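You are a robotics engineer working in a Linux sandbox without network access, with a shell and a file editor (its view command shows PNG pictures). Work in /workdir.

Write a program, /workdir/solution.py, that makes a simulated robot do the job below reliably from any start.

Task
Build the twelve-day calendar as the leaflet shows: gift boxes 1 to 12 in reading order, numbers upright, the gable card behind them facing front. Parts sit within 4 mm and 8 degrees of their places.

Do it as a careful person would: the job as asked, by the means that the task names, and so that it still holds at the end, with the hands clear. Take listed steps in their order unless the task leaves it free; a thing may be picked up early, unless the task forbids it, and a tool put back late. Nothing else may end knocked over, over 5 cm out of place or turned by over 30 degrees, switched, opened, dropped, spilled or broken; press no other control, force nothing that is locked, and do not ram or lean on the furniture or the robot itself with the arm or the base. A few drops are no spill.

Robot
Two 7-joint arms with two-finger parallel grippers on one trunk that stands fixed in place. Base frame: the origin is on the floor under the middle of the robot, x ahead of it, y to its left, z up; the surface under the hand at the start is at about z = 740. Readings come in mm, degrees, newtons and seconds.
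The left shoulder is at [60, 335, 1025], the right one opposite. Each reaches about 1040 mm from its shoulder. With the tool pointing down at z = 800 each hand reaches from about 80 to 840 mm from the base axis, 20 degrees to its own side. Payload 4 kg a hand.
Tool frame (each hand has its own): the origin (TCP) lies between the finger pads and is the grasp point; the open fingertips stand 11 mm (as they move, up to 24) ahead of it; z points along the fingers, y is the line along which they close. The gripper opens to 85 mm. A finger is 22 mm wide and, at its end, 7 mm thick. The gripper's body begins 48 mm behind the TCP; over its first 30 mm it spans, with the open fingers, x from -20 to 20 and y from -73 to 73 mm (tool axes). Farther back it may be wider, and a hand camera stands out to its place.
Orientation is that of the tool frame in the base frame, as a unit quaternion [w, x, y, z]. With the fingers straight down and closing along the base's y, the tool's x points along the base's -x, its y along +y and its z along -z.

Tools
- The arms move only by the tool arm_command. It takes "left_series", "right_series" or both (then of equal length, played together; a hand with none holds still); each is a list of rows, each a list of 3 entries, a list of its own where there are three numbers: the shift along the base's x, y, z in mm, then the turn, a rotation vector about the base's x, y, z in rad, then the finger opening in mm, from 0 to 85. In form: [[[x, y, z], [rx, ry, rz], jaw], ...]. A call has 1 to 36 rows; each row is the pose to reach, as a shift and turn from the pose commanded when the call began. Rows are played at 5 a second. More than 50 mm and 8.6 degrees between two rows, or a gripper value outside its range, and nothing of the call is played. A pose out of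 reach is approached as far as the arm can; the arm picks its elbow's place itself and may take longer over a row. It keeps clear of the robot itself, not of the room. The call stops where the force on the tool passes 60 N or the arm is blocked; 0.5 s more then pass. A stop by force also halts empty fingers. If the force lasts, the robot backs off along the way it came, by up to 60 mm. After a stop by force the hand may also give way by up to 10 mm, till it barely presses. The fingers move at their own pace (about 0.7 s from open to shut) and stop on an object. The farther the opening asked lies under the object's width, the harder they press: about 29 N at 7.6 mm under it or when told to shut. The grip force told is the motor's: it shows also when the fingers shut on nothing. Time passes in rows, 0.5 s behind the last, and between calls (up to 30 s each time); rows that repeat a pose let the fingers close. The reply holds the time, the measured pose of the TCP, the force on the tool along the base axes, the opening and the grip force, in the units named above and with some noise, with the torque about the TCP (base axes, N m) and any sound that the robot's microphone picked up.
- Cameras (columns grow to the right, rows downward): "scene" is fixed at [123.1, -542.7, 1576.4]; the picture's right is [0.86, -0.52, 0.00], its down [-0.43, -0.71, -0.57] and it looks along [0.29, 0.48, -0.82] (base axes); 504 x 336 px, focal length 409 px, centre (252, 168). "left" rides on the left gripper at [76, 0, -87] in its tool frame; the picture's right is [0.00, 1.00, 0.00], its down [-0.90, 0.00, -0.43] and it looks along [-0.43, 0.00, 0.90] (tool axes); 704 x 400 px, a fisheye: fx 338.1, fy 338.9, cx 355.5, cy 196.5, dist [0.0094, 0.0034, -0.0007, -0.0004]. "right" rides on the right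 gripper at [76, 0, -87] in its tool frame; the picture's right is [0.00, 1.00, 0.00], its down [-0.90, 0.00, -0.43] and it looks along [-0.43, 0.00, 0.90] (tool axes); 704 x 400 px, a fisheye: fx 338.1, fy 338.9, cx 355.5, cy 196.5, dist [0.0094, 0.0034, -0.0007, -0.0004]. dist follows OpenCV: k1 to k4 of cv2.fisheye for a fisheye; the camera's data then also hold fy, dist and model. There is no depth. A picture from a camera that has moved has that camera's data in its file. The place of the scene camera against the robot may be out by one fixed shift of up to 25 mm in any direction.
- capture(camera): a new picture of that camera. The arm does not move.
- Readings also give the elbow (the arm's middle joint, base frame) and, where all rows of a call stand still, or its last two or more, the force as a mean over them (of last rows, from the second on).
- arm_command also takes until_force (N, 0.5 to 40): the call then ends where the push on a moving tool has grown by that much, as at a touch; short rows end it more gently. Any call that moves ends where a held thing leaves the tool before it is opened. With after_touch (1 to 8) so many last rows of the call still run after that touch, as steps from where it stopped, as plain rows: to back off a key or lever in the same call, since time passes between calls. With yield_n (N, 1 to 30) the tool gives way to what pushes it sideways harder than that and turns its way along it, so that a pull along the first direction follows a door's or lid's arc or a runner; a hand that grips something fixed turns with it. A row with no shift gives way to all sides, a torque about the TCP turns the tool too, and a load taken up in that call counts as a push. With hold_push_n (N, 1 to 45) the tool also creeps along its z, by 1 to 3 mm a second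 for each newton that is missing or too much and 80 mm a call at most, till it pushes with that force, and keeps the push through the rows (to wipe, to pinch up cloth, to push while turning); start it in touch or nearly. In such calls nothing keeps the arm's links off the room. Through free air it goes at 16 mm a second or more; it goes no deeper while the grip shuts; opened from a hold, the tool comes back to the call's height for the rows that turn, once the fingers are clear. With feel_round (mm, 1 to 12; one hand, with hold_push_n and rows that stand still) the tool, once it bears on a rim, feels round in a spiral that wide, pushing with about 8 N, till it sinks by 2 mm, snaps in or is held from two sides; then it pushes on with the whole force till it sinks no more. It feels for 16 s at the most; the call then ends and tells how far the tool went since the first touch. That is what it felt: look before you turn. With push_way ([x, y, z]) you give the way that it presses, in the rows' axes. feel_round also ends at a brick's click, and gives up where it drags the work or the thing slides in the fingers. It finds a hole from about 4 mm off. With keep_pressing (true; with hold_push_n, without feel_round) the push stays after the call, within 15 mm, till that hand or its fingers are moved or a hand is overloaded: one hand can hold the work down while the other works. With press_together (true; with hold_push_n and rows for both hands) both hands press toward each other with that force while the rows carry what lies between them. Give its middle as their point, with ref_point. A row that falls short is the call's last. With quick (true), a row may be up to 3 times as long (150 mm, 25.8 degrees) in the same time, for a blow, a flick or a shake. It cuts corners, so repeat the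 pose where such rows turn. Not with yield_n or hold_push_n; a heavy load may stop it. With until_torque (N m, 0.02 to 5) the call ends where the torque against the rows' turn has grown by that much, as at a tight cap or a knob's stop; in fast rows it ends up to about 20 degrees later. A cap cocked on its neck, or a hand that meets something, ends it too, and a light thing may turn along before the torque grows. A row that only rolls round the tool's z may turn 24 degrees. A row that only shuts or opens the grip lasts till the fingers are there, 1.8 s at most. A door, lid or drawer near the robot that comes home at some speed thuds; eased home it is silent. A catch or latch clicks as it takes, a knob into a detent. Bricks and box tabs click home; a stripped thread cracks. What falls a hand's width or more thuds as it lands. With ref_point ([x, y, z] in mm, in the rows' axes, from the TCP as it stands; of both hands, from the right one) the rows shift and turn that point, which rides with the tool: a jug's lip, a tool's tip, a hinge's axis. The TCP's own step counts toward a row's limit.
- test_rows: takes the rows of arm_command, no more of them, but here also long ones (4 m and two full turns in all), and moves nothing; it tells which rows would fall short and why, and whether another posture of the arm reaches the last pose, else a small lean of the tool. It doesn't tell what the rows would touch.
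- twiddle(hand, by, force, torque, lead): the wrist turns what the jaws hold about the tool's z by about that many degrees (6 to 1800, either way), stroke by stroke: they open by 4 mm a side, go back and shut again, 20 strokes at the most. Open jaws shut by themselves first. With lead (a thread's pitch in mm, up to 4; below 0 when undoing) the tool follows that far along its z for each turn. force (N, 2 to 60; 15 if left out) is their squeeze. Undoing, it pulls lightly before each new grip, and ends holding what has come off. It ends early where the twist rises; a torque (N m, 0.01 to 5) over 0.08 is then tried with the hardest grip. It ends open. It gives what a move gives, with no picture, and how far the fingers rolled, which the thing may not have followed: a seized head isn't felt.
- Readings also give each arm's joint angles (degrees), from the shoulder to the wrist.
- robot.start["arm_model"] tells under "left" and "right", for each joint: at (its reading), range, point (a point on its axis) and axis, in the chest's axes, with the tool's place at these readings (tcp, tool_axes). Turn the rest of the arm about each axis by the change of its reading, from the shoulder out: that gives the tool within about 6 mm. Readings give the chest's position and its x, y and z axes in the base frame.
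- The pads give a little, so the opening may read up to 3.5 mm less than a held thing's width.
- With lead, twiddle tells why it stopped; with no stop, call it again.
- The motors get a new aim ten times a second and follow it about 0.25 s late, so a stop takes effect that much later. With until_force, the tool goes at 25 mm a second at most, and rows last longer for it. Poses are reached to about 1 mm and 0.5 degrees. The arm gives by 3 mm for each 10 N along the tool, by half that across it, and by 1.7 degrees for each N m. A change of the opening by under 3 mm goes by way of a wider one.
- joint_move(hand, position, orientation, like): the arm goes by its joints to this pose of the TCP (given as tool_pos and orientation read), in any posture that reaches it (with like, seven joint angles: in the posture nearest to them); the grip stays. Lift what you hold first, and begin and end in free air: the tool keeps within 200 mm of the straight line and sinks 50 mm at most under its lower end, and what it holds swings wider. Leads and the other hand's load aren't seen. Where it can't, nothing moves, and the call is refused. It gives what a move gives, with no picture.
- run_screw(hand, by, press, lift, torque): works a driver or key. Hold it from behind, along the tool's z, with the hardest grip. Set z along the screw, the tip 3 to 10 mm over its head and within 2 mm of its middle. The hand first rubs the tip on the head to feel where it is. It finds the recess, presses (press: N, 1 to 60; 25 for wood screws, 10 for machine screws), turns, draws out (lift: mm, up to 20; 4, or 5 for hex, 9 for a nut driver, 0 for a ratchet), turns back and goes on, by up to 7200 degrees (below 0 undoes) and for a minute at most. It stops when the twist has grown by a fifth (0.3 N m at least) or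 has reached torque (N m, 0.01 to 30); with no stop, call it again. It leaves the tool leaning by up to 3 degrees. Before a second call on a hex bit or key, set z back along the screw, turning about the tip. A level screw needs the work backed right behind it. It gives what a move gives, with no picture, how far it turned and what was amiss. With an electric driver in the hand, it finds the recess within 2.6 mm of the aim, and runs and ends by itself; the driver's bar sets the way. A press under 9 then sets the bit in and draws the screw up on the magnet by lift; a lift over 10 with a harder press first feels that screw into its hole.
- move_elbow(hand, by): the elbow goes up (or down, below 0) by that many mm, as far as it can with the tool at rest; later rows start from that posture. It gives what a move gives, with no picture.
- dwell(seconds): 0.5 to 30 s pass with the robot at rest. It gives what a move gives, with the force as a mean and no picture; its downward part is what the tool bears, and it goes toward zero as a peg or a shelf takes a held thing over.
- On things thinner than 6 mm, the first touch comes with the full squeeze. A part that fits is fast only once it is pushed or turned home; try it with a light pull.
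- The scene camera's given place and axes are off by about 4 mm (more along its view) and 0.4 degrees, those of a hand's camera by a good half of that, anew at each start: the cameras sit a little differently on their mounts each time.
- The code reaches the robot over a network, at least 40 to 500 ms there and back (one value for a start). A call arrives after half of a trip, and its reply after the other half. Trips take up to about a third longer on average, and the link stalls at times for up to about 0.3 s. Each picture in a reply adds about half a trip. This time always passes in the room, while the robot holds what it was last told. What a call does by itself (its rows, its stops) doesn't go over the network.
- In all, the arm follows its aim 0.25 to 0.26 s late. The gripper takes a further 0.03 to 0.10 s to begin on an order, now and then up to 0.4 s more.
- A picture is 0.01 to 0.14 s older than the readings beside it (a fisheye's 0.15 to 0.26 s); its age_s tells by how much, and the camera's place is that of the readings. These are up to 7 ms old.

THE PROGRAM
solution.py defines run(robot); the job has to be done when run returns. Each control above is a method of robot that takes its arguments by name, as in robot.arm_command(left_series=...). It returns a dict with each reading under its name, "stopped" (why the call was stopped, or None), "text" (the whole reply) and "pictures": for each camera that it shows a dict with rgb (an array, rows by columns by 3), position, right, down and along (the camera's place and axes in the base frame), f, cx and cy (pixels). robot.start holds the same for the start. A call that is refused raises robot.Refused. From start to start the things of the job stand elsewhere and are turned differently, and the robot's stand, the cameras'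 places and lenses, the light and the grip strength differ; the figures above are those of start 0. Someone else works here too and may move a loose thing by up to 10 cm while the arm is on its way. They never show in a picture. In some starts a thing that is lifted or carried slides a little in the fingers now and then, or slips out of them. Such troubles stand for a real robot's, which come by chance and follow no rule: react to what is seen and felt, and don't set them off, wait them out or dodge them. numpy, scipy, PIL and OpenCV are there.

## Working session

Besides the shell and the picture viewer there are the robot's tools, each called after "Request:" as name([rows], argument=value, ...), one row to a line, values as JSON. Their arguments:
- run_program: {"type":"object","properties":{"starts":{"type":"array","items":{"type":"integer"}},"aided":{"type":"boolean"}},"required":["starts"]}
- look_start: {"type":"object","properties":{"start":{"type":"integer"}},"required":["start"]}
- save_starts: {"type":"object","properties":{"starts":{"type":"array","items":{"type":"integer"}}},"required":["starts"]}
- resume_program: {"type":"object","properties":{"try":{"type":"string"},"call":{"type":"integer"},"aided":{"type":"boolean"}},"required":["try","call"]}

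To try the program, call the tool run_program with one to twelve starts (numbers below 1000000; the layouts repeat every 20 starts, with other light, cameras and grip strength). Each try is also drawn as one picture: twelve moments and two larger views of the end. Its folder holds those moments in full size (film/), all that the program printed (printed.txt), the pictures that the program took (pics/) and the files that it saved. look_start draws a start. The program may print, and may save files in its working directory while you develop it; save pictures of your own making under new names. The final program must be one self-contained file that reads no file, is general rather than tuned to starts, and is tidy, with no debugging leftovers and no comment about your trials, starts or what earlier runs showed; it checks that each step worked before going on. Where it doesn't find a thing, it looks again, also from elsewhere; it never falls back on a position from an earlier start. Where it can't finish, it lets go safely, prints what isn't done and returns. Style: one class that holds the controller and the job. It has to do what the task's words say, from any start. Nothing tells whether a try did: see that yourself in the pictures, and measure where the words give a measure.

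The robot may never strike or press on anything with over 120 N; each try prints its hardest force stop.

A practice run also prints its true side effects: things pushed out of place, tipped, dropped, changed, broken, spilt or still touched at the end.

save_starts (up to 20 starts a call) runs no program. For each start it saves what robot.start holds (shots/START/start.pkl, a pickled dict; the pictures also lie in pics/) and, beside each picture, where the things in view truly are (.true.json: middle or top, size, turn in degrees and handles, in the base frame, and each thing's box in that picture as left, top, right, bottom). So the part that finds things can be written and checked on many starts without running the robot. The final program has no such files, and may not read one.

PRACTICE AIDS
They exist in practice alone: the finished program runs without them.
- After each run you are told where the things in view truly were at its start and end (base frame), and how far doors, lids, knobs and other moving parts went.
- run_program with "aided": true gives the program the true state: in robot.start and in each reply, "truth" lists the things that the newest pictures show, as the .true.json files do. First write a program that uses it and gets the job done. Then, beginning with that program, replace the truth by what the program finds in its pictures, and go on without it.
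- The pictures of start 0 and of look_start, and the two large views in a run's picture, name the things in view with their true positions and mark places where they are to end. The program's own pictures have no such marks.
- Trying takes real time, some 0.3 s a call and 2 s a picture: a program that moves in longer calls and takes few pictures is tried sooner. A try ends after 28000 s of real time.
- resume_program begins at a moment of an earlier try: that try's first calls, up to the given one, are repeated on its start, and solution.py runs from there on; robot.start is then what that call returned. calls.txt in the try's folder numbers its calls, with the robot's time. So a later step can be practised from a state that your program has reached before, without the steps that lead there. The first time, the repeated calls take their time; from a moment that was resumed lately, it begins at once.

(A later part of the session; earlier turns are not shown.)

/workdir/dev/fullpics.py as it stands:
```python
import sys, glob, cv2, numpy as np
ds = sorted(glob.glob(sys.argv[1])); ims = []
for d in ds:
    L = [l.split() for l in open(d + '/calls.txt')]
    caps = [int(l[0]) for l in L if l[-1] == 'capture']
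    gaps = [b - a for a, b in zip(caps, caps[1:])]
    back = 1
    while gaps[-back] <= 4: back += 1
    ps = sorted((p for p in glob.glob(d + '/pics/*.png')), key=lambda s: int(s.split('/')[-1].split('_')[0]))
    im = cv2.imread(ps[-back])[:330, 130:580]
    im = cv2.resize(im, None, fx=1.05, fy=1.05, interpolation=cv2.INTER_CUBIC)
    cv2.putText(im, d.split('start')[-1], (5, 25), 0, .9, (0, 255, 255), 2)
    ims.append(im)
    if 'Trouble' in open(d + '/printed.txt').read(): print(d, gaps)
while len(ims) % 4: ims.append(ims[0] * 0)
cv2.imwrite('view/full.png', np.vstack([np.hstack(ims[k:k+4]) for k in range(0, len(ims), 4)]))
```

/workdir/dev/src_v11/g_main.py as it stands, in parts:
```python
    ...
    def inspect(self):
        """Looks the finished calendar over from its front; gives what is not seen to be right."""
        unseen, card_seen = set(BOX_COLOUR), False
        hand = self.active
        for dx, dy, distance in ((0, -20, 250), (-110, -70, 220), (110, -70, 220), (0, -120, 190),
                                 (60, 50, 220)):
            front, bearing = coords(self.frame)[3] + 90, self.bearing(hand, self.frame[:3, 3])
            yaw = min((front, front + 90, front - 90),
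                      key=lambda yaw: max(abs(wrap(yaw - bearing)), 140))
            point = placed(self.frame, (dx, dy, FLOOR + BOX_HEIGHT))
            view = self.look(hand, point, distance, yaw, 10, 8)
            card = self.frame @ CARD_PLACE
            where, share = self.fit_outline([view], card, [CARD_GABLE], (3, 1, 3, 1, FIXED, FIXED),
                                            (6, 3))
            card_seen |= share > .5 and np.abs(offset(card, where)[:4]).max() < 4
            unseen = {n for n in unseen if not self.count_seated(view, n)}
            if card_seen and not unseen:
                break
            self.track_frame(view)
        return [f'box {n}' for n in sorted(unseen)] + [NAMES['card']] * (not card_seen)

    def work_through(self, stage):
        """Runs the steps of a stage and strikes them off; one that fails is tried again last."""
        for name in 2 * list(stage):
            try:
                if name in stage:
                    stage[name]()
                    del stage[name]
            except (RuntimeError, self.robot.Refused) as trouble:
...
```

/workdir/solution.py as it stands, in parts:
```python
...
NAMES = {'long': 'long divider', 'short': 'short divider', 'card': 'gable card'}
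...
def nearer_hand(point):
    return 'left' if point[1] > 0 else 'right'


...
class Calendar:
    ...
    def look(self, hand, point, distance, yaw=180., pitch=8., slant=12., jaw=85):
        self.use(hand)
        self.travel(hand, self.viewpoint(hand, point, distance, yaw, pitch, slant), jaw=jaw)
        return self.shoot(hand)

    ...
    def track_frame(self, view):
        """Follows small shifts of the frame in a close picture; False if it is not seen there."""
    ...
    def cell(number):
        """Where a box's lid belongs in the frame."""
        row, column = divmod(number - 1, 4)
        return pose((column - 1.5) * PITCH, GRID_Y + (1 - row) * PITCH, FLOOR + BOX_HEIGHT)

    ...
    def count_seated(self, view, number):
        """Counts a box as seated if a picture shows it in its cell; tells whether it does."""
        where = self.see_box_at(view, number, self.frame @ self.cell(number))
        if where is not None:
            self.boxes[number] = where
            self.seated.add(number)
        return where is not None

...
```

```bash
cd /workdir && python3 - <<'E'
p='src/g_main.py'
s=open(p).read()
old="""            self.track_frame(view)
        return [f'box {n}' for n in sorted(unseen)] + [NAMES['card']] * (not card_seen)
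"""
new="""            self.track_frame(view)
        missing = [f'box {n}' for n in sorted(unseen) if not self.inspect_box(n)]
        return missing + [NAMES['card']] * (not card_seen)

    def inspect_box(self, number):
        \"\"\"Looks at one cell from above with the nearer hand; tells whether its box is seated.\"\"\"
        point = (self.frame @ self.cell(number))[:3, 3]
        views = (self.look(nearer_hand(point), point, 220, slant=slant) for slant in (0, 12))
        return any(self.count_seated(view, number) for view in views)
"""
assert s.count(old)==1
open(p,'w').write(s.replace(old,new))
E
cat src/*.py > solution.py && python3 -m py_compile solution.py && awk 'length>100' solution.py | wc -l; diff <(cat dev/src_v11/*.py) solution.py; grep -n "def use" -A14 solution.py; grep -n "def travel" -A34 solution.py
```

```text
0
1856c1856,1863
<         return [f'box {n}' for n in sorted(unseen)] + [NAMES['card']] * (not card_seen)
---
>         missing = [f'box {n}' for n in sorted(unseen) if not self.inspect_box(n)]
>         return missing + [NAMES['card']] * (not card_seen)
> 
>     def inspect_box(self, number):
>         """Looks at one cell from above with the nearer hand; tells whether its box is seated."""
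>         point = (self.frame @ self.cell(number))[:3, 3]
>         views = (self.look(nearer_hand(point), point, 220, slant=slant) for slant in (0, 12))
>         return any(self.count_seated(view, number) for view in views)
863:    def use(self, hand):
864-        """Makes room for one hand, or for none, by parking the one in use."""
865-        if self.active not in (None, hand):
866-            self.park(self.active)
867-        self.active = hand
868-
869-    def park(self, hand):
870-        self.travel(hand, pose(430, SHOULDER[hand][1], 1030, 180), 960)
871-        self.take_posture(hand)
872-
873-    def take_posture(self, hand):
874-        """Folds an arm back by its joints, with the elbow up and the wrist in mid range."""
875-        with suppress(self.robot.Refused):
876-            self.state = self.robot.joint_move(hand=hand, position=PARK[hand],
877-                                               orientation=[0, 1, 0, 0], like=PARK_JOINTS)
851:    def travel(self, hand, target, height=CRUISE, jaw=None):
852-        """Goes up to a height, across, and down to the target; backs off if it is stopped."""
853-        here = self.aim[hand]
854-        up, over = (self.within_reach(hand, self.at_height(p, max(height, p[2, 3])))
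855-                    for p in (here, target))
856-        if here[2, 3] < height - 1 and not self.move(hand, up, rest=0):
857-            return False
858-        if self.move(hand, *[over] * int(target[2, 3] < height - 1), target, jaw=jaw):
859-            return True
860-        self.move(hand, self.within_reach(hand, pose(z=15) @ self.aim[hand]))
861-        return False
862-
863-    def use(self, hand):
864-        """Makes room for one hand, or for none, by parking the one in use."""
865-        if self.active not in (None, hand):
866-            self.park(self.active)
867-        self.active = hand
868-
869-    def park(self, hand):
870-        self.travel(hand, pose(430, SHOULDER[hand][1], 1030, 180), 960)
871-        self.take_posture(hand)
872-
873-    def take_posture(self, hand):
874-        """Folds an arm back by its joints, with the elbow up and the wrist in mid range."""
875-        with suppress(self.robot.Refused):
876-            self.state = self.robot.joint_move(hand=hand, position=PARK[hand],
877-                                               orientation=[0, 1, 0, 0], like=PARK_JOINTS)
878-            self.aim[hand] = self.hand_pose(hand)
879-
880-    def viewpoint(self, hand, point, distance, yaw, pitch, slant):
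881-        """The hand's pose that puts its camera that far above a point, seen at a slant."""
882-        back = placed(pose(yaw=yaw), (-distance * np.tan(np.radians(slant)), 0, distance))
883-        return self.within_reach(hand, pose(*(point + back), yaw, pitch) @ pose(*-CAMERA))
884-
885-    def look(self, hand, point, distance, yaw=180., pitch=8., slant=12., jaw=85):
```

Request:
run_program(starts=[167,168,169,170,171,172,173,174,175,176,177,178])

```text
start 167: the program ran to its end; ended at 671 s after 360 calls; force stops 0; side effects: none; picture: runs/048_start167/film.png
truly, at the start (base frame, mm): calendar frame middle [577.0, -85.0, 764.0], turned -88.0 degrees; long divider middle [552.0, 170.0, 773.0], turned -88.0 degrees; long divider middle [602.0, 171.0, 773.0], turned -88.0 degrees; short divider middle [402.0, 165.0, 773.0], turned -88.0 degrees; short divider middle [452.0, 166.0, 773.0], turned -88.0 degrees; short divider middle [502.0, 168.0, 773.0], turned -88.0 degrees; gable card middle [652.0, 173.0, 812.0], turned -88.0 degrees; gift box middle [659.0, -337.0, 769.0], turned -93.0 degrees; gift box middle [501.0, -422.0, 769.0], turned -88.0 degrees; gift box middle [407.0, -185.0, 769.0], turned -19.0 degrees; gift box middle [579.0, -340.0, 769.0], turned -89.0 degrees; gift box middle [412.0, -290.0, 769.0], turned -84.0 degrees; gift box middle [496.0, -262.0, 769.0], turned -90.0 degrees; gift box middle [661.0, -417.0, 769.0], turned -175.0 degrees; gift box middle [581.0, -420.0, 769.0], turned -91.0 degrees; gift box middle [510.0, -340.0, 769.0], turned 87.0 degrees
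truly, at the end (base frame, mm): calendar frame middle [578.0, -86.0, 764.0], turned -88.0 degrees; long divider middle [596.0, -85.0, 767.0], turned -88.0 degrees; long divider middle [547.0, -87.0, 767.0], turned -88.0 degrees; short divider middle [574.0, -135.0, 767.0], turned 2.0 degrees; short divider middle [572.0, -86.0, 767.0], turned 2.0 degrees; short divider middle [570.0, -37.0, 767.0], turned -178.0 degrees; gable card middle [655.0, -83.0, 806.0], turned -87.0 degrees; gift box middle [618.0, -11.0, 775.0], turned -88.0 degrees; gift box middle [620.0, -60.0, 775.0], turned -87.0 degrees; gift box middle [622.0, -109.0, 775.0], turned -88.0 degrees; gift box middle [624.0, -158.0, 775.0], turned -88.0 degrees; gift box middle [568.0, -12.0, 775.0], turned -87.0 degrees; gift box middle [572.0, -62.0, 775.0], turned -87.0 degrees; gift box middle [572.0, -110.0, 775.0], turned -90.0 degrees; gift box middle [575.0, -159.0, 775.0], turned -88.0 degrees; gift box middle [519.0, -14.0, 775.0], turned -88.0 degrees
The calendar is built.

start 168: the program ran to its end; ended at 622 s after 348 calls; force stops 0; side effects: none; picture: runs/048_start168/film.png
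truly, at the start (base frame, mm): calendar frame middle [622.0, 21.0, 764.0], turned -89.0 degrees; long divider middle [601.0, 276.0, 773.0], turned -89.0 degrees; long divider middle [651.0, 277.0, 773.0], turned -89.0 degrees; short divider middle [451.0, 273.0, 773.0], turned -89.0 degrees; short divider middle [501.0, 274.0, 773.0], turned -89.0 degrees; short divider middle [551.0, 275.0, 773.0], turned -89.0 degrees; gable card middle [701.0, 278.0, 812.0], turned -89.0 degrees; gift box middle [693.0, -237.0, 769.0], turned 154.0 degrees; gift box middle [543.0, -315.0, 769.0], turned -89.0 degrees; gift box middle [445.0, -107.0, 769.0], turned -170.0 degrees; gift box middle [621.0, -234.0, 769.0], turned -90.0 degrees; gift box middle [455.0, -182.0, 769.0], turned -85.0 degrees; gift box middle [540.0, -155.0, 769.0], turned -91.0 degrees; gift box middle [703.0, -312.0, 769.0], turned -176.0 degrees; gift box middle [608.0, -330.0, 769.0], turned -137.0 degrees; gift box middle [541.0, -235.0, 769.0], turned -87.0 degrees
truly, at the end (base frame, mm): calendar frame middle [619.0, 23.0, 764.0], turned -88.0 degrees; long divider middle [638.0, 24.0, 767.0], turned -88.0 degrees; long divider middle [588.0, 23.0, 767.0], turned -88.0 degrees; short divider middle [614.0, -26.0, 767.0], turned -179.0 degrees; short divider middle [613.0, 24.0, 767.0], turned -178.0 degrees; short divider middle [612.0, 72.0, 767.0], turned -179.0 degrees; gable card middle [696.0, 25.0, 806.0], turned -88.0 degrees; gift box middle [659.0, 98.0, 775.0], turned -88.0 degrees; gift box middle [661.0, 49.0, 775.0], turned -90.0 degrees; gift box middle [662.0, 0.0, 775.0], turned -89.0 degrees; gift box middle [666.0, -50.0, 775.0], turned -88.0 degrees; gift box middle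 [610.0, 96.0, 775.0], turned -88.0 degrees; gift box middle [612.0, 48.0, 775.0], turned -89.0 degrees; gift box middle [613.0, 0.0, 775.0], turned -89.0 degrees; gift box middle [615.0, -51.0, 775.0], turned -87.0 degrees; gift box middle [563.0, 96.0, 775.0], turned -88.0 degrees
The calendar is built.

start 169: the program ran to its end; ended at 771 s after 361 calls; force stops 0; side effects: none; picture: runs/048_start169/film.png
truly, at the start (base frame, mm): calendar frame middle [564.0, 58.0, 764.0], turned 2.0 degrees; long divider middle [546.0, 261.0, 773.0], turned -88.0 degrees; long divider middle [596.0, 262.0, 773.0], turned -88.0 degrees; short divider middle [396.0, 255.0, 773.0], turned -88.0 degrees; short divider middle [446.0, 257.0, 773.0], turned -88.0 degrees; short divider middle [496.0, 259.0, 773.0], turned -88.0 degrees; gable card middle [646.0, 264.0, 812.0], turned -88.0 degrees; gift box middle [654.0, -246.0, 769.0], turned -93.0 degrees; gift box middle [497.0, -332.0, 769.0], turned -88.0 degrees; gift box middle [391.0, -87.0, 769.0], turned -42.0 degrees; gift box middle [574.0, -249.0, 769.0], turned -89.0 degrees; gift box middle [407.0, -200.0, 769.0], turned -84.0 degrees; gift box middle [491.0, -172.0, 769.0], turned -90.0 degrees; gift box middle [657.0, -326.0, 769.0], turned -175.0 degrees; gift box middle [577.0, -329.0, 769.0], turned -91.0 degrees; gift box middle [494.0, -252.0, 769.0], turned -86.0 degrees
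truly, at the end (base frame, mm): calendar frame middle [569.0, 57.0, 764.0], turned 2.0 degrees; long divider middle [568.0, 76.0, 767.0], turned -178.0 degrees; long divider middle [570.0, 27.0, 767.0], turned -178.0 degrees; short divider middle [618.0, 53.0, 767.0], turned -88.0 degrees; short divider middle [569.0, 51.0, 767.0], turned -88.0 degrees; short divider middle [520.0, 50.0, 767.0], turned -88.0 degrees; gable card middle [567.0, 135.0, 806.0], turned 2.0 degrees; gift box middle [493.0, 98.0, 775.0], turned 3.0 degrees; gift box middle [542.0, 99.0, 775.0], turned 2.0 degrees; gift box middle [592.0, 101.0, 775.0], turned 2.0 degrees; gift box middle [641.0, 102.0, 775.0], turned 2.0 degrees; gift box middle [496.0, 49.0, 775.0], turned 2.0 degrees; gift box middle [546.0, 49.0, 775.0], turned 1.0 degrees; gift box middle [594.0, 53.0, 775.0], turned 2.0 degrees; gift box middle [642.0, 54.0, 775.0], turned 2.0 degrees; gift box middle [499.0, 0.0, 775.0], turned 2.0 degrees
The calendar is built.

start 170: the program ran to its end; ended at 823 s after 387 calls; force stops 0; side effects: none; picture: runs/048_start170/film.png
truly, at the start (base frame, mm): calendar frame middle [550.0, -69.0, 764.0], turned 0.0 degrees; long divider middle [497.0, 182.0, 773.0], turned -87.0 degrees; long divider middle [547.0, 184.0, 773.0], turned -87.0 degrees; short divider middle [348.0, 176.0, 773.0], turned -87.0 degrees; short divider middle [398.0, 178.0, 773.0], turned -87.0 degrees; short divider middle [448.0, 180.0, 773.0], turned -87.0 degrees; gable card middle [597.0, 187.0, 812.0], turned -87.0 degrees; gift box middle [610.0, -323.0, 769.0], turned -92.0 degrees; gift box middle [453.0, -410.0, 769.0], turned -87.0 degrees; gift box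 middle [356.0, -139.0, 769.0], turned 8.0 degrees; gift box middle [544.0, -327.0, 769.0], turned 9.0 degrees; gift box middle [363.0, -279.0, 769.0], turned -83.0 degrees; gift box middle [446.0, -250.0, 769.0], turned -89.0 degrees; gift box middle [613.0, -403.0, 769.0], turned -174.0 degrees; gift box middle [533.0, -407.0, 769.0], turned -90.0 degrees; gift box middle [466.0, -315.0, 769.0], turned 103.0 degrees
truly, at the end (base frame, mm): calendar frame middle [550.0, -69.0, 764.0], turned 1.0 degrees; long divider middle [550.0, -51.0, 767.0], turned -179.0 degrees; long divider middle [550.0, -100.0, 767.0], turned -179.0 degrees; short divider middle [599.0, -75.0, 767.0], turned -89.0 degrees; short divider middle [550.0, -75.0, 767.0], turned -89.0 degrees; short divider middle [501.0, -75.0, 767.0], turned -89.0 degrees; gable card middle [549.0, 8.0, 806.0], turned 1.0 degrees; gift box middle [477.0, -28.0, 775.0], turned 0.0 degrees; gift box middle [525.0, -26.0, 775.0], turned 1.0 degrees; gift box middle [574.0, -26.0, 775.0], turned 1.0 degrees; gift box middle [621.0, -27.0, 775.0], turned 1.0 degrees; gift box middle [476.0, -77.0, 775.0], turned 1.0 degrees; gift box middle [525.0, -75.0, 775.0], turned 1.0 degrees; gift box middle [576.0, -75.0, 775.0], turned 0.0 degrees; gift box middle [623.0, -74.0, 775.0], turned 1.0 degrees; gift box middle [477.0, -124.0, 775.0], turned 1.0 degrees
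Trouble: a part has slipped out of the fingers.
Trouble: a part has slipped out of the fingers.
The calendar is built.

start 171: the program ran to its end; ended at 644 s after 362 calls; force stops 0; side effects: none; picture: runs/048_start171/film.png
truly, at the start (base frame, mm): calendar frame middle [487.0, -54.0, 764.0], turned -85.0 degrees; long divider middle [451.0, 204.0, 773.0], turned -89.0 degrees; long divider middle [501.0, 205.0, 773.0], turned -89.0 degrees; short divider middle [301.0, 202.0, 773.0], turned -89.0 degrees; short divider middle [351.0, 203.0, 773.0], turned -89.0 degrees; short divider middle [401.0, 203.0, 773.0], turned -89.0 degrees; gable card middle [551.0, 205.0, 812.0], turned -89.0 degrees; gift box middle [548.0, -305.0, 769.0], turned -94.0 degrees; gift box middle [389.0, -387.0, 769.0], turned -89.0 degrees; gift box middle [305.0, -164.0, 769.0], turned 81.0 degrees; gift box middle [468.0, -306.0, 769.0], turned -90.0 degrees; gift box middle [303.0, -253.0, 769.0], turned -85.0 degrees; gift box middle [387.0, -227.0, 769.0], turned -91.0 degrees; gift box middle [568.0, -383.0, 769.0], turned 115.0 degrees; gift box middle [454.0, -370.0, 769.0], turned -111.0 degrees; gift box middle [388.0, -307.0, 769.0], turned -87.0 degrees
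truly, at the end (base frame, mm): calendar frame middle [483.0, -56.0, 764.0], turned -84.0 degrees; long divider middle [502.0, -55.0, 767.0], turned -84.0 degrees; long divider middle [453.0, -59.0, 767.0], turned -84.0 degrees; short divider middle [482.0, -106.0, 767.0], turned 6.0 degrees; short divider middle [478.0, -57.0, 767.0], turned -174.0 degrees; short divider middle [473.0, -8.0, 767.0], turned -174.0 degrees; gable card middle [560.0, -48.0, 806.0], turned -84.0 degrees; gift box middle [519.0, 22.0, 775.0], turned -84.0 degrees; gift box middle [524.0, -27.0, 775.0], turned -84.0 degrees; gift box middle [529.0, -77.0, 775.0], turned -85.0 degrees; gift box middle [534.0, -127.0, 775.0], turned -84.0 degrees; gift box middle [471.0, 17.0, 775.0], turned -84.0 degrees; gift box middle [475.0, -32.0, 775.0], turned -83.0 degrees; gift box middle [481.0, -80.0, 775.0], turned -84.0 degrees; gift box middle [483.0, -130.0, 775.0], turned -83.0 degrees; gift box middle [422.0, 12.0, 775.0], turned -84.0 degrees
The calendar is built.

start 172: the program ran to its end; ended at 660 s after 372 calls; force stops 0; side effects: none; picture: runs/048_start172/film.png
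truly, at the start (base frame, mm): calendar frame middle [581.0, 73.0, 764.0], turned -92.0 degrees; long divider middle [573.0, 328.0, 773.0], turned -92.0 degrees; long divider middle [623.0, 327.0, 773.0], turned -92.0 degrees; short divider middle [423.0, 333.0, 773.0], turned -92.0 degrees; short divider middle [473.0, 331.0, 773.0], turned -92.0 degrees; short divider middle [523.0, 330.0, 773.0], turned -92.0 degrees; gable card middle [672.0, 326.0, 812.0], turned -92.0 degrees; gift box middle [648.0, -184.0, 769.0], turned -97.0 degrees; gift box middle [473.0, -251.0, 769.0], turned 11.0 degrees; gift box middle [406.0, -9.0, 769.0], turned -11.0 degrees; gift box middle [568.0, -182.0, 769.0], turned -93.0 degrees; gift box middle [405.0, -122.0, 769.0], turned -88.0 degrees; gift box middle [471.0, -82.0, 769.0], turned -178.0 degrees; gift box middle [646.0, -264.0, 769.0], turned -179.0 degrees; gift box middle [566.0, -262.0, 769.0], turned -95.0 degrees; gift box middle [488.0, -180.0, 769.0], turned -90.0 degrees
truly, at the end (base frame, mm): calendar frame middle [581.0, 74.0, 764.0], turned -92.0 degrees; long divider middle [600.0, 73.0, 767.0], turned -92.0 degrees; long divider middle [550.0, 75.0, 767.0], turned -92.0 degrees; short divider middle [574.0, 25.0, 767.0], turned 178.0 degrees; short divider middle [575.0, 74.0, 767.0], turned 178.0 degrees; short divider middle [577.0, 123.0, 767.0], turned 178.0 degrees; gable card middle [658.0, 72.0, 806.0], turned -92.0 degrees; gift box middle [627.0, 145.0, 775.0], turned -91.0 degrees; gift box middle [625.0, 97.0, 775.0], turned -91.0 degrees; gift box middle [624.0, 47.0, 775.0], turned -92.0 degrees; gift box middle [621.0, 0.0, 775.0], turned -92.0 degrees; gift box middle [578.0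, 147.0, 775.0], turned -92.0 degrees; gift box middle [576.0, 98.0, 775.0], turned -89.0 degrees; gift box middle [574.0, 49.0, 775.0], turned -92.0 degrees; gift box middle [572.0, 1.0, 775.0], turned -91.0 degrees; gift box middle [528.0, 148.0, 775.0], turned -92.0 degrees
Trouble: a part has slipped out of the fingers.
The calendar is built.

start 173: the program ran to its end; ended at 675 s after 379 calls; force stops 0; side effects: none; picture: runs/048_start173/film.png
truly, at the start (base frame, mm): calendar frame middle [480.0, 28.0, 764.0], turned -92.0 degrees; long divider middle [471.0, 284.0, 773.0], turned -92.0 degrees; long divider middle [521.0, 282.0, 773.0], turned -92.0 degrees; short divider middle [321.0, 288.0, 773.0], turned -92.0 degrees; short divider middle [371.0, 286.0, 773.0], turned -92.0 degrees; short divider middle [421.0, 285.0, 773.0], turned -92.0 degrees; gable card middle [571.0, 281.0, 812.0], turned -92.0 degrees; gift box middle [538.0, -243.0, 769.0], turned 10.0 degrees; gift box middle [385.0, -304.0, 769.0], turned -92.0 degrees; gift box middle [290.0, -98.0, 769.0], turned -68.0 degrees; gift box middle [467.0, -226.0, 769.0], turned -93.0 degrees; gift box middle [304.0, -167.0, 769.0], turned -88.0 degrees; gift box middle [389.0, -144.0, 769.0], turned -94.0 degrees; gift box middle [545.0, -309.0, 769.0], turned -179.0 degrees; gift box middle [465.0, -306.0, 769.0], turned -95.0 degrees; gift box middle [367.0, -236.0, 769.0], turned -71.0 degrees
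truly, at the end (base frame, mm): calendar frame middle [480.0, 31.0, 764.0], turned -91.0 degrees; long divider middle [499.0, 30.0, 767.0], turned -91.0 degrees; long divider middle [450.0, 31.0, 767.0], turned -91.0 degrees; short divider middle [473.0, -18.0, 767.0], turned 179.0 degrees; short divider middle [474.0, 31.0, 767.0], turned 179.0 degrees; short divider middle [476.0, 80.0, 767.0], turned 179.0 degrees; gable card middle [557.0, 29.0, 806.0], turned -91.0 degrees; gift box middle [525.0, 103.0, 775.0], turned -91.0 degrees; gift box middle [524.0, 53.0, 775.0], turned -91.0 degrees; gift box middle [522.0, 5.0, 775.0], turned -91.0 degrees; gift box middle [521.0, -44.0, 775.0], turned -91.0 degrees; gift box middle [477.0, 105.0, 775.0], turned -91.0 degrees; gift box middle [475.0, 55.0, 775.0], turned -90.0 degrees; gift box middle [473.0, 6.0, 775.0], turned -91.0 degrees; gift box middle [472.0, -43.0, 775.0], turned -91.0 degrees; gift box middle [428.0, 107.0, 775.0], turned -91.0 degrees
Trouble: a part has slipped out of the fingers.
The calendar is built.

start 174: the program ran to its end; ended at 627 s after 364 calls; force stops 0; side effects: none; picture: runs/048_start174/film.png
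truly, at the start (base frame, mm): calendar frame middle [536.0, 38.0, 764.0], turned -99.0 degrees; long divider middle [525.0, 271.0, 773.0], turned -91.0 degrees; long divider middle [575.0, 271.0, 773.0], turned -91.0 degrees; short divider middle [375.0, 273.0, 773.0], turned -91.0 degrees; short divider middle [425.0, 273.0, 773.0], turned -91.0 degrees; short divider middle [475.0, 272.0, 773.0], turned -91.0 degrees; gable card middle [625.0, 270.0, 812.0], turned -91.0 degrees; gift box middle [596.0, -237.0, 769.0], turned 5.0 degrees; gift box middle [448.0, -318.0, 769.0], turned -91.0 degrees; gift box middle [360.0, -71.0, 769.0], turned 34.0 degrees; gift box middle [529.0, -239.0, 769.0], turned -92.0 degrees; gift box middle [352.0, -173.0, 769.0], turned -72.0 degrees; gift box middle [450.0, -158.0, 769.0], turned -93.0 degrees; gift box middle [608.0, -320.0, 769.0], turned -178.0 degrees; gift box middle [528.0, -319.0, 769.0], turned -94.0 degrees; gift box middle [449.0, -238.0, 769.0], turned -89.0 degrees
truly, at the end (base frame, mm): calendar frame middle [536.0, 36.0, 764.0], turned -99.0 degrees; long divider middle [554.0, 33.0, 767.0], turned -99.0 degrees; long divider middle [505.0, 41.0, 767.0], turned -99.0 degrees; short divider middle [521.0, -11.0, 767.0], turned 171.0 degrees; short divider middle [530.0, 37.0, 767.0], turned 171.0 degrees; short divider middle [537.0, 85.0, 767.0], turned 171.0 degrees; gable card middle [612.0, 24.0, 806.0], turned -99.0 degrees; gift box middle [589.0, 103.0, 775.0], turned -99.0 degrees; gift box middle [581.0, 54.0, 775.0], turned -99.0 degrees; gift box middle [575.0, 6.0, 775.0], turned -99.0 degrees; gift box middle [567.0, -43.0, 775.0], turned -99.0 degrees; gift box middle [541.0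, 109.0, 775.0], turned -99.0 degrees; gift box middle [536.0, 61.0, 775.0], turned -99.0 degrees; gift box middle [525.0, 14.0, 775.0], turned -98.0 degrees; gift box middle [519.0, -37.0, 775.0], turned -99.0 degrees; gift box middle [493.0, 117.0, 775.0], turned -99.0 degrees
The calendar is built.

start 175: the program ran to its end; ended at 635 s after 354 calls; force stops 0; side effects: none; picture: runs/048_start175/film.png
truly, at the start (base frame, mm): calendar frame middle [559.0, 123.0, 764.0], turned -2.0 degrees; long divider middle [501.0, 355.0, 773.0], turned -90.0 degrees; long divider middle [551.0, 355.0, 773.0], turned -90.0 degrees; short divider middle [351.0, 356.0, 773.0], turned -90.0 degrees; short divider middle [401.0, 356.0, 773.0], turned -90.0 degrees; short divider middle [451.0, 356.0, 773.0], turned -90.0 degrees; gable card middle [601.0, 355.0, 812.0], turned -90.0 degrees; gift box middle [590.0, -155.0, 769.0], turned -95.0 degrees; gift box middle [430.0, -234.0, 769.0], turned -90.0 degrees; gift box middle [345.0, 41.0, 769.0], turned 5.0 degrees; gift box middle [510.0, -155.0, 769.0], turned -91.0 degrees; gift box middle [327.0, -84.0, 769.0], turned 46.0 degrees; gift box middle [436.0, -86.0, 769.0], turned 102.0 degrees; gift box middle [590.0, -235.0, 769.0], turned -177.0 degrees; gift box middle [516.0, -224.0, 769.0], turned -177.0 degrees; gift box middle [430.0, -154.0, 769.0], turned -88.0 degrees
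truly, at the end (base frame, mm): calendar frame middle [561.0, 124.0, 764.0], turned -1.0 degrees; long divider middle [561.0, 142.0, 767.0], turned 179.0 degrees; long divider middle [560.0, 94.0, 767.0], turned 179.0 degrees; short divider middle [610.0, 117.0, 767.0], turned -91.0 degrees; short divider middle [561.0, 118.0, 767.0], turned -92.0 degrees; short divider middle [512.0, 119.0, 767.0], turned -91.0 degrees; gable card middle [563.0, 201.0, 806.0], turned -1.0 degrees; gift box middle [489.0, 169.0, 775.0], turned -1.0 degrees; gift box middle [536.0, 168.0, 775.0], turned -1.0 degrees; gift box middle [587.0, 167.0, 775.0], turned -1.0 degrees; gift box middle [635.0, 167.0, 775.0], turned -1.0 degrees; gift box middle [487.0, 118.0, 775.0], turned -1.0 degrees; gift box middle [537.0, 118.0, 775.0], turned -1.0 degrees; gift box middle [584.0, 118.0, 775.0], turned 0.0 degrees; gift box middle [634.0, 115.0, 775.0], turned -1.0 degrees; gift box middle [486.0, 69.0, 775.0], turned -1.0 degrees
The calendar is built.

start 176: the program ran to its end; ended at 703 s after 369 calls; force stops 0; side effects: none; picture: runs/048_start176/film.png
truly, at the start (base frame, mm): calendar frame middle [631.0, 7.0, 764.0], turned 80.0 degrees; long divider middle [607.0, 251.0, 773.0], turned -91.0 degrees; long divider middle [657.0, 250.0, 773.0], turned -91.0 degrees; short divider middle [457.0, 253.0, 773.0], turned -91.0 degrees; short divider middle [507.0, 253.0, 773.0], turned -91.0 degrees; short divider middle [557.0, 252.0, 773.0], turned -91.0 degrees; gable card middle [707.0, 250.0, 812.0], turned -91.0 degrees; gift box middle [689.0, -260.0, 769.0], turned -96.0 degrees; gift box middle [528.0, -338.0, 769.0], turned -91.0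 degrees; gift box middle [440.0, -45.0, 769.0], turned 49.0 degrees; gift box middle [602.0, -253.0, 769.0], turned 83.0 degrees; gift box middle [445.0, -201.0, 769.0], turned -87.0 degrees; gift box middle [521.0, -161.0, 769.0], turned -69.0 degrees; gift box middle [688.0, -340.0, 769.0], turned -178.0 degrees; gift box middle [607.0, -352.0, 769.0], turned 179.0 degrees; gift box middle [529.0, -258.0, 769.0], turned -89.0 degrees
truly, at the end (base frame, mm): calendar frame middle [629.0, 7.0, 764.0], turned 80.0 degrees; long divider middle [611.0, 10.0, 767.0], turned -100.0 degrees; long divider middle [659.0, 2.0, 767.0], turned -100.0 degrees; short divider middle [643.0, 55.0, 767.0], turned 170.0 degrees; short divider middle [635.0, 7.0, 767.0], turned 170.0 degrees; short divider middle [627.0, -42.0, 767.0], turned 170.0 degrees; gable card middle [554.0, 21.0, 806.0], turned 80.0 degrees; gift box middle [573.0, -58.0, 775.0], turned 80.0 degrees; gift box middle [583.0, -9.0, 775.0], turned 80.0 degrees; gift box middle [590.0, 39.0, 775.0], turned 80.0 degrees; gift box middle [599.0, 87.0, 775.0], turned 80.0 degrees; gift box middle [622.0, -66.0, 775.0], turned 80.0 degrees; gift box middle [630.0, -18.0, 775.0], turned 81.0 degrees; gift box middle [640.0, 31.0, 775.0], turned 81.0 degrees; gift box middle [648.0, 79.0, 775.0], turned 81.0 degrees; gift box middle [670.0, -74.0, 775.0], turned 79.0 degrees
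The calendar is built.

start 177: the program ran to its end; ended at 649 s after 336 calls; force stops 0; side effects: none; picture: runs/048_start177/film.png
truly, at the start (base frame, mm): calendar frame middle [527.0, 161.0, 764.0], turned 165.0 degrees; long divider middle [500.0, 394.0, 773.0], turned -89.0 degrees; long divider middle [550.0, 395.0, 773.0], turned -89.0 degrees; short divider middle [350.0, 390.0, 773.0], turned -89.0 degrees; short divider middle [400.0, 392.0, 773.0], turned -89.0 degrees; short divider middle [450.0, 393.0, 773.0], turned -89.0 degrees; gable card middle [600.0, 396.0, 812.0], turned -89.0 degrees; gift box middle [601.0, -114.0, 769.0], turned -94.0 degrees; gift box middle [443.0, -198.0, 769.0], turned -89.0 degrees; gift box middle [334.0, 14.0, 769.0], turned 118.0 degrees; gift box middle [505.0, -132.0, 769.0], turned 24.0 degrees; gift box middle [355.0, -65.0, 769.0], turned -85.0 degrees; gift box middle [440.0, -38.0, 769.0], turned -91.0 degrees; gift box middle [603.0, -194.0, 769.0], turned -176.0 degrees; gift box middle [523.0, -196.0, 769.0], turned -92.0 degrees; gift box middle [433.0, -136.0, 769.0], turned 76.0 degrees
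truly, at the end (base frame, mm): calendar frame middle [529.0, 159.0, 764.0], turned 165.0 degrees; long divider middle [525.0, 142.0, 767.0], turned 165.0 degrees; long divider middle [537.0, 189.0, 767.0], turned 165.0 degrees; short divider middle [483.0, 178.0, 767.0], turned -105.0 degrees; short divider middle [531.0, 165.0, 767.0], turned -105.0 degrees; short divider middle [578.0, 152.0, 767.0], turned -105.0 degrees; gable card middle [510.0, 84.0, 806.0], turned 165.0 degrees; gift box middle [590.0, 98.0, 775.0], turned 165.0 degrees; gift box middle [543.0, 111.0, 775.0], turned 165.0 degrees; gift box middle [494.0, 124.0, 775.0], turned 166.0 degrees; gift box middle [447.0, 136.0, 775.0], turned 165.0 degrees; gift box middle [602.0, 147.0, 775.0], turned 165.0 degrees; gift box middle [554.0, 159.0, 775.0], turned 164.0 degrees; gift box middle [507.0, 172.0, 775.0], turned 166.0 degrees; gift box middle [460.0, 183.0, 775.0], turned 164.0 degrees; gift box middle [615.0, 193.0, 775.0], turned 166.0 degrees
The calendar is built.

start 178: the program ran to its end; ended at 734 s after 352 calls; force stops 0; side effects: none; picture: runs/048_start178/film.png
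truly, at the start (base frame, mm): calendar frame middle [536.0, 11.0, 764.0], turned -171.0 degrees; long divider middle [504.0, 234.0, 773.0], turned -89.0 degrees; long divider middle [553.0, 236.0, 773.0], turned -89.0 degrees; short divider middle [354.0, 231.0, 773.0], turned -89.0 degrees; short divider middle [404.0, 232.0, 773.0], turned -89.0 degrees; short divider middle [454.0, 233.0, 773.0], turned -89.0 degrees; gable card middle [603.0, 237.0, 812.0], turned -89.0 degrees; gift box middle [605.0, -273.0, 769.0], turned -94.0 degrees; gift box middle [447.0, -357.0, 769.0], turned -89.0 degrees; gift box middle [366.0, -155.0, 769.0], turned 89.0 degrees; gift box middle [535.0, -262.0, 769.0], turned -55.0 degrees; gift box middle [359.0, -224.0, 769.0], turned -85.0 degrees; gift box middle [444.0, -197.0, 769.0], turned -91.0 degrees; gift box middle [607.0, -353.0, 769.0], turned -176.0 degrees; gift box middle [527.0, -355.0, 769.0], turned -92.0 degrees; gift box middle [445.0, -277.0, 769.0], turned -87.0 degrees
truly, at the end (base frame, mm): calendar frame middle [539.0, 12.0, 764.0], turned -171.0 degrees; long divider middle [542.0, -6.0, 767.0], turned -170.0 degrees; long divider middle [534.0, 42.0, 767.0], turned -170.0 degrees; short divider middle [489.0, 10.0, 767.0], turned -81.0 degrees; short divider middle [537.0, 18.0, 767.0], turned -81.0 degrees; short divider middle [586.0, 26.0, 767.0], turned -81.0 degrees; gable card middle [553.0, -64.0, 806.0], turned -170.0 degrees; gift box middle [618.0, -17.0, 775.0], turned -171.0 degrees; gift box middle [570.0, -26.0, 775.0], turned -170.0 degrees; gift box middle [522.0, -34.0, 775.0], turned -170.0 degrees; gift box middle [473.0, -42.0, 775.0], turned -170.0 degrees; gift box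 middle [611.0, 30.0, 775.0], turned -171.0 degrees; gift box middle [562.0, 22.0, 775.0], turned -172.0 degrees; gift box middle [514.0, 14.0, 775.0], turned -172.0 degrees; gift box middle [466.0, 6.0, 775.0], turned -173.0 degrees; gift box middle [603.0, 79.0, 775.0], turned -170.0 degrees
The calendar is built.
```

```bash
cd /workdir && cp -r src dev/src_v12 && python3 dev/fullpics.py 'runs/048_*' | cut -c1-220; tail -14 runs/048_start167/calls.txt; ls runs/048_start167; ls runs/048_start167/pics | grep png | tail -8
```

```text
runs/048_start170 [2, 4, 2, 3, 2, 4, 2, 3, 5, 2, 2, 2, 4, 2, 8, 10, 8, 10, 8, 10, 8, 10, 8, 12, 6, 7, 3, 3, 6, 7, 3, 11, 4, 2, 2, 6, 7, 3, 6, 7, 3, 6, 7, 3, 3, 6, 7, 3, 6, 7, 3, 6, 7, 3, 9, 2, 2, 6, 7, 3, 6, 7, 3, 6, 7, 
runs/048_start172 [2, 4, 2, 3, 2, 4, 2, 3, 2, 2, 8, 10, 8, 10, 8, 10, 10, 2, 2, 2, 2, 4, 2, 2, 2, 11, 10, 8, 12, 6, 7, 3, 6, 7, 3, 6, 7, 3, 6, 7, 5, 6, 7, 3, 6, 7, 5, 6, 7, 3, 6, 7, 3, 6, 7, 3, 6, 7, 3, 6, 7, 3, 6, 7, 5,
runs/048_start173 [2, 4, 2, 3, 2, 4, 2, 3, 2, 2, 8, 10, 11, 5, 2, 2, 2, 6, 2, 2, 2, 13, 12, 8, 10, 8, 10, 8, 12, 6, 7, 3, 6, 7, 3, 6, 7, 3, 6, 7, 3, 6, 7, 3, 6, 7, 3, 6, 7, 3, 6, 7, 3, 6, 7, 3, 6, 7, 3, 6, 7, 3, 6, 7, 5,
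347 649.5 s capture
348 651.4 s arm_command
349 651.5 s capture
350 652.6 s arm_command
351 654.1 s arm_command
352 654.3 s capture
353 655.7 s arm_command
354 661.2 s arm_command
355 663.5 s joint_move
356 666.2 s arm_command
357 666.4 s capture
358 667.4 s arm_command
359 669.5 s arm_command
360 671.2 s joint_move
calls.txt
film
film.png
pics
printed.txt
solution.py
371_left.png
379_left.png
389_left.png
391_left.png
393_left.png
395_left.png
398_left.png
403_right.png
```

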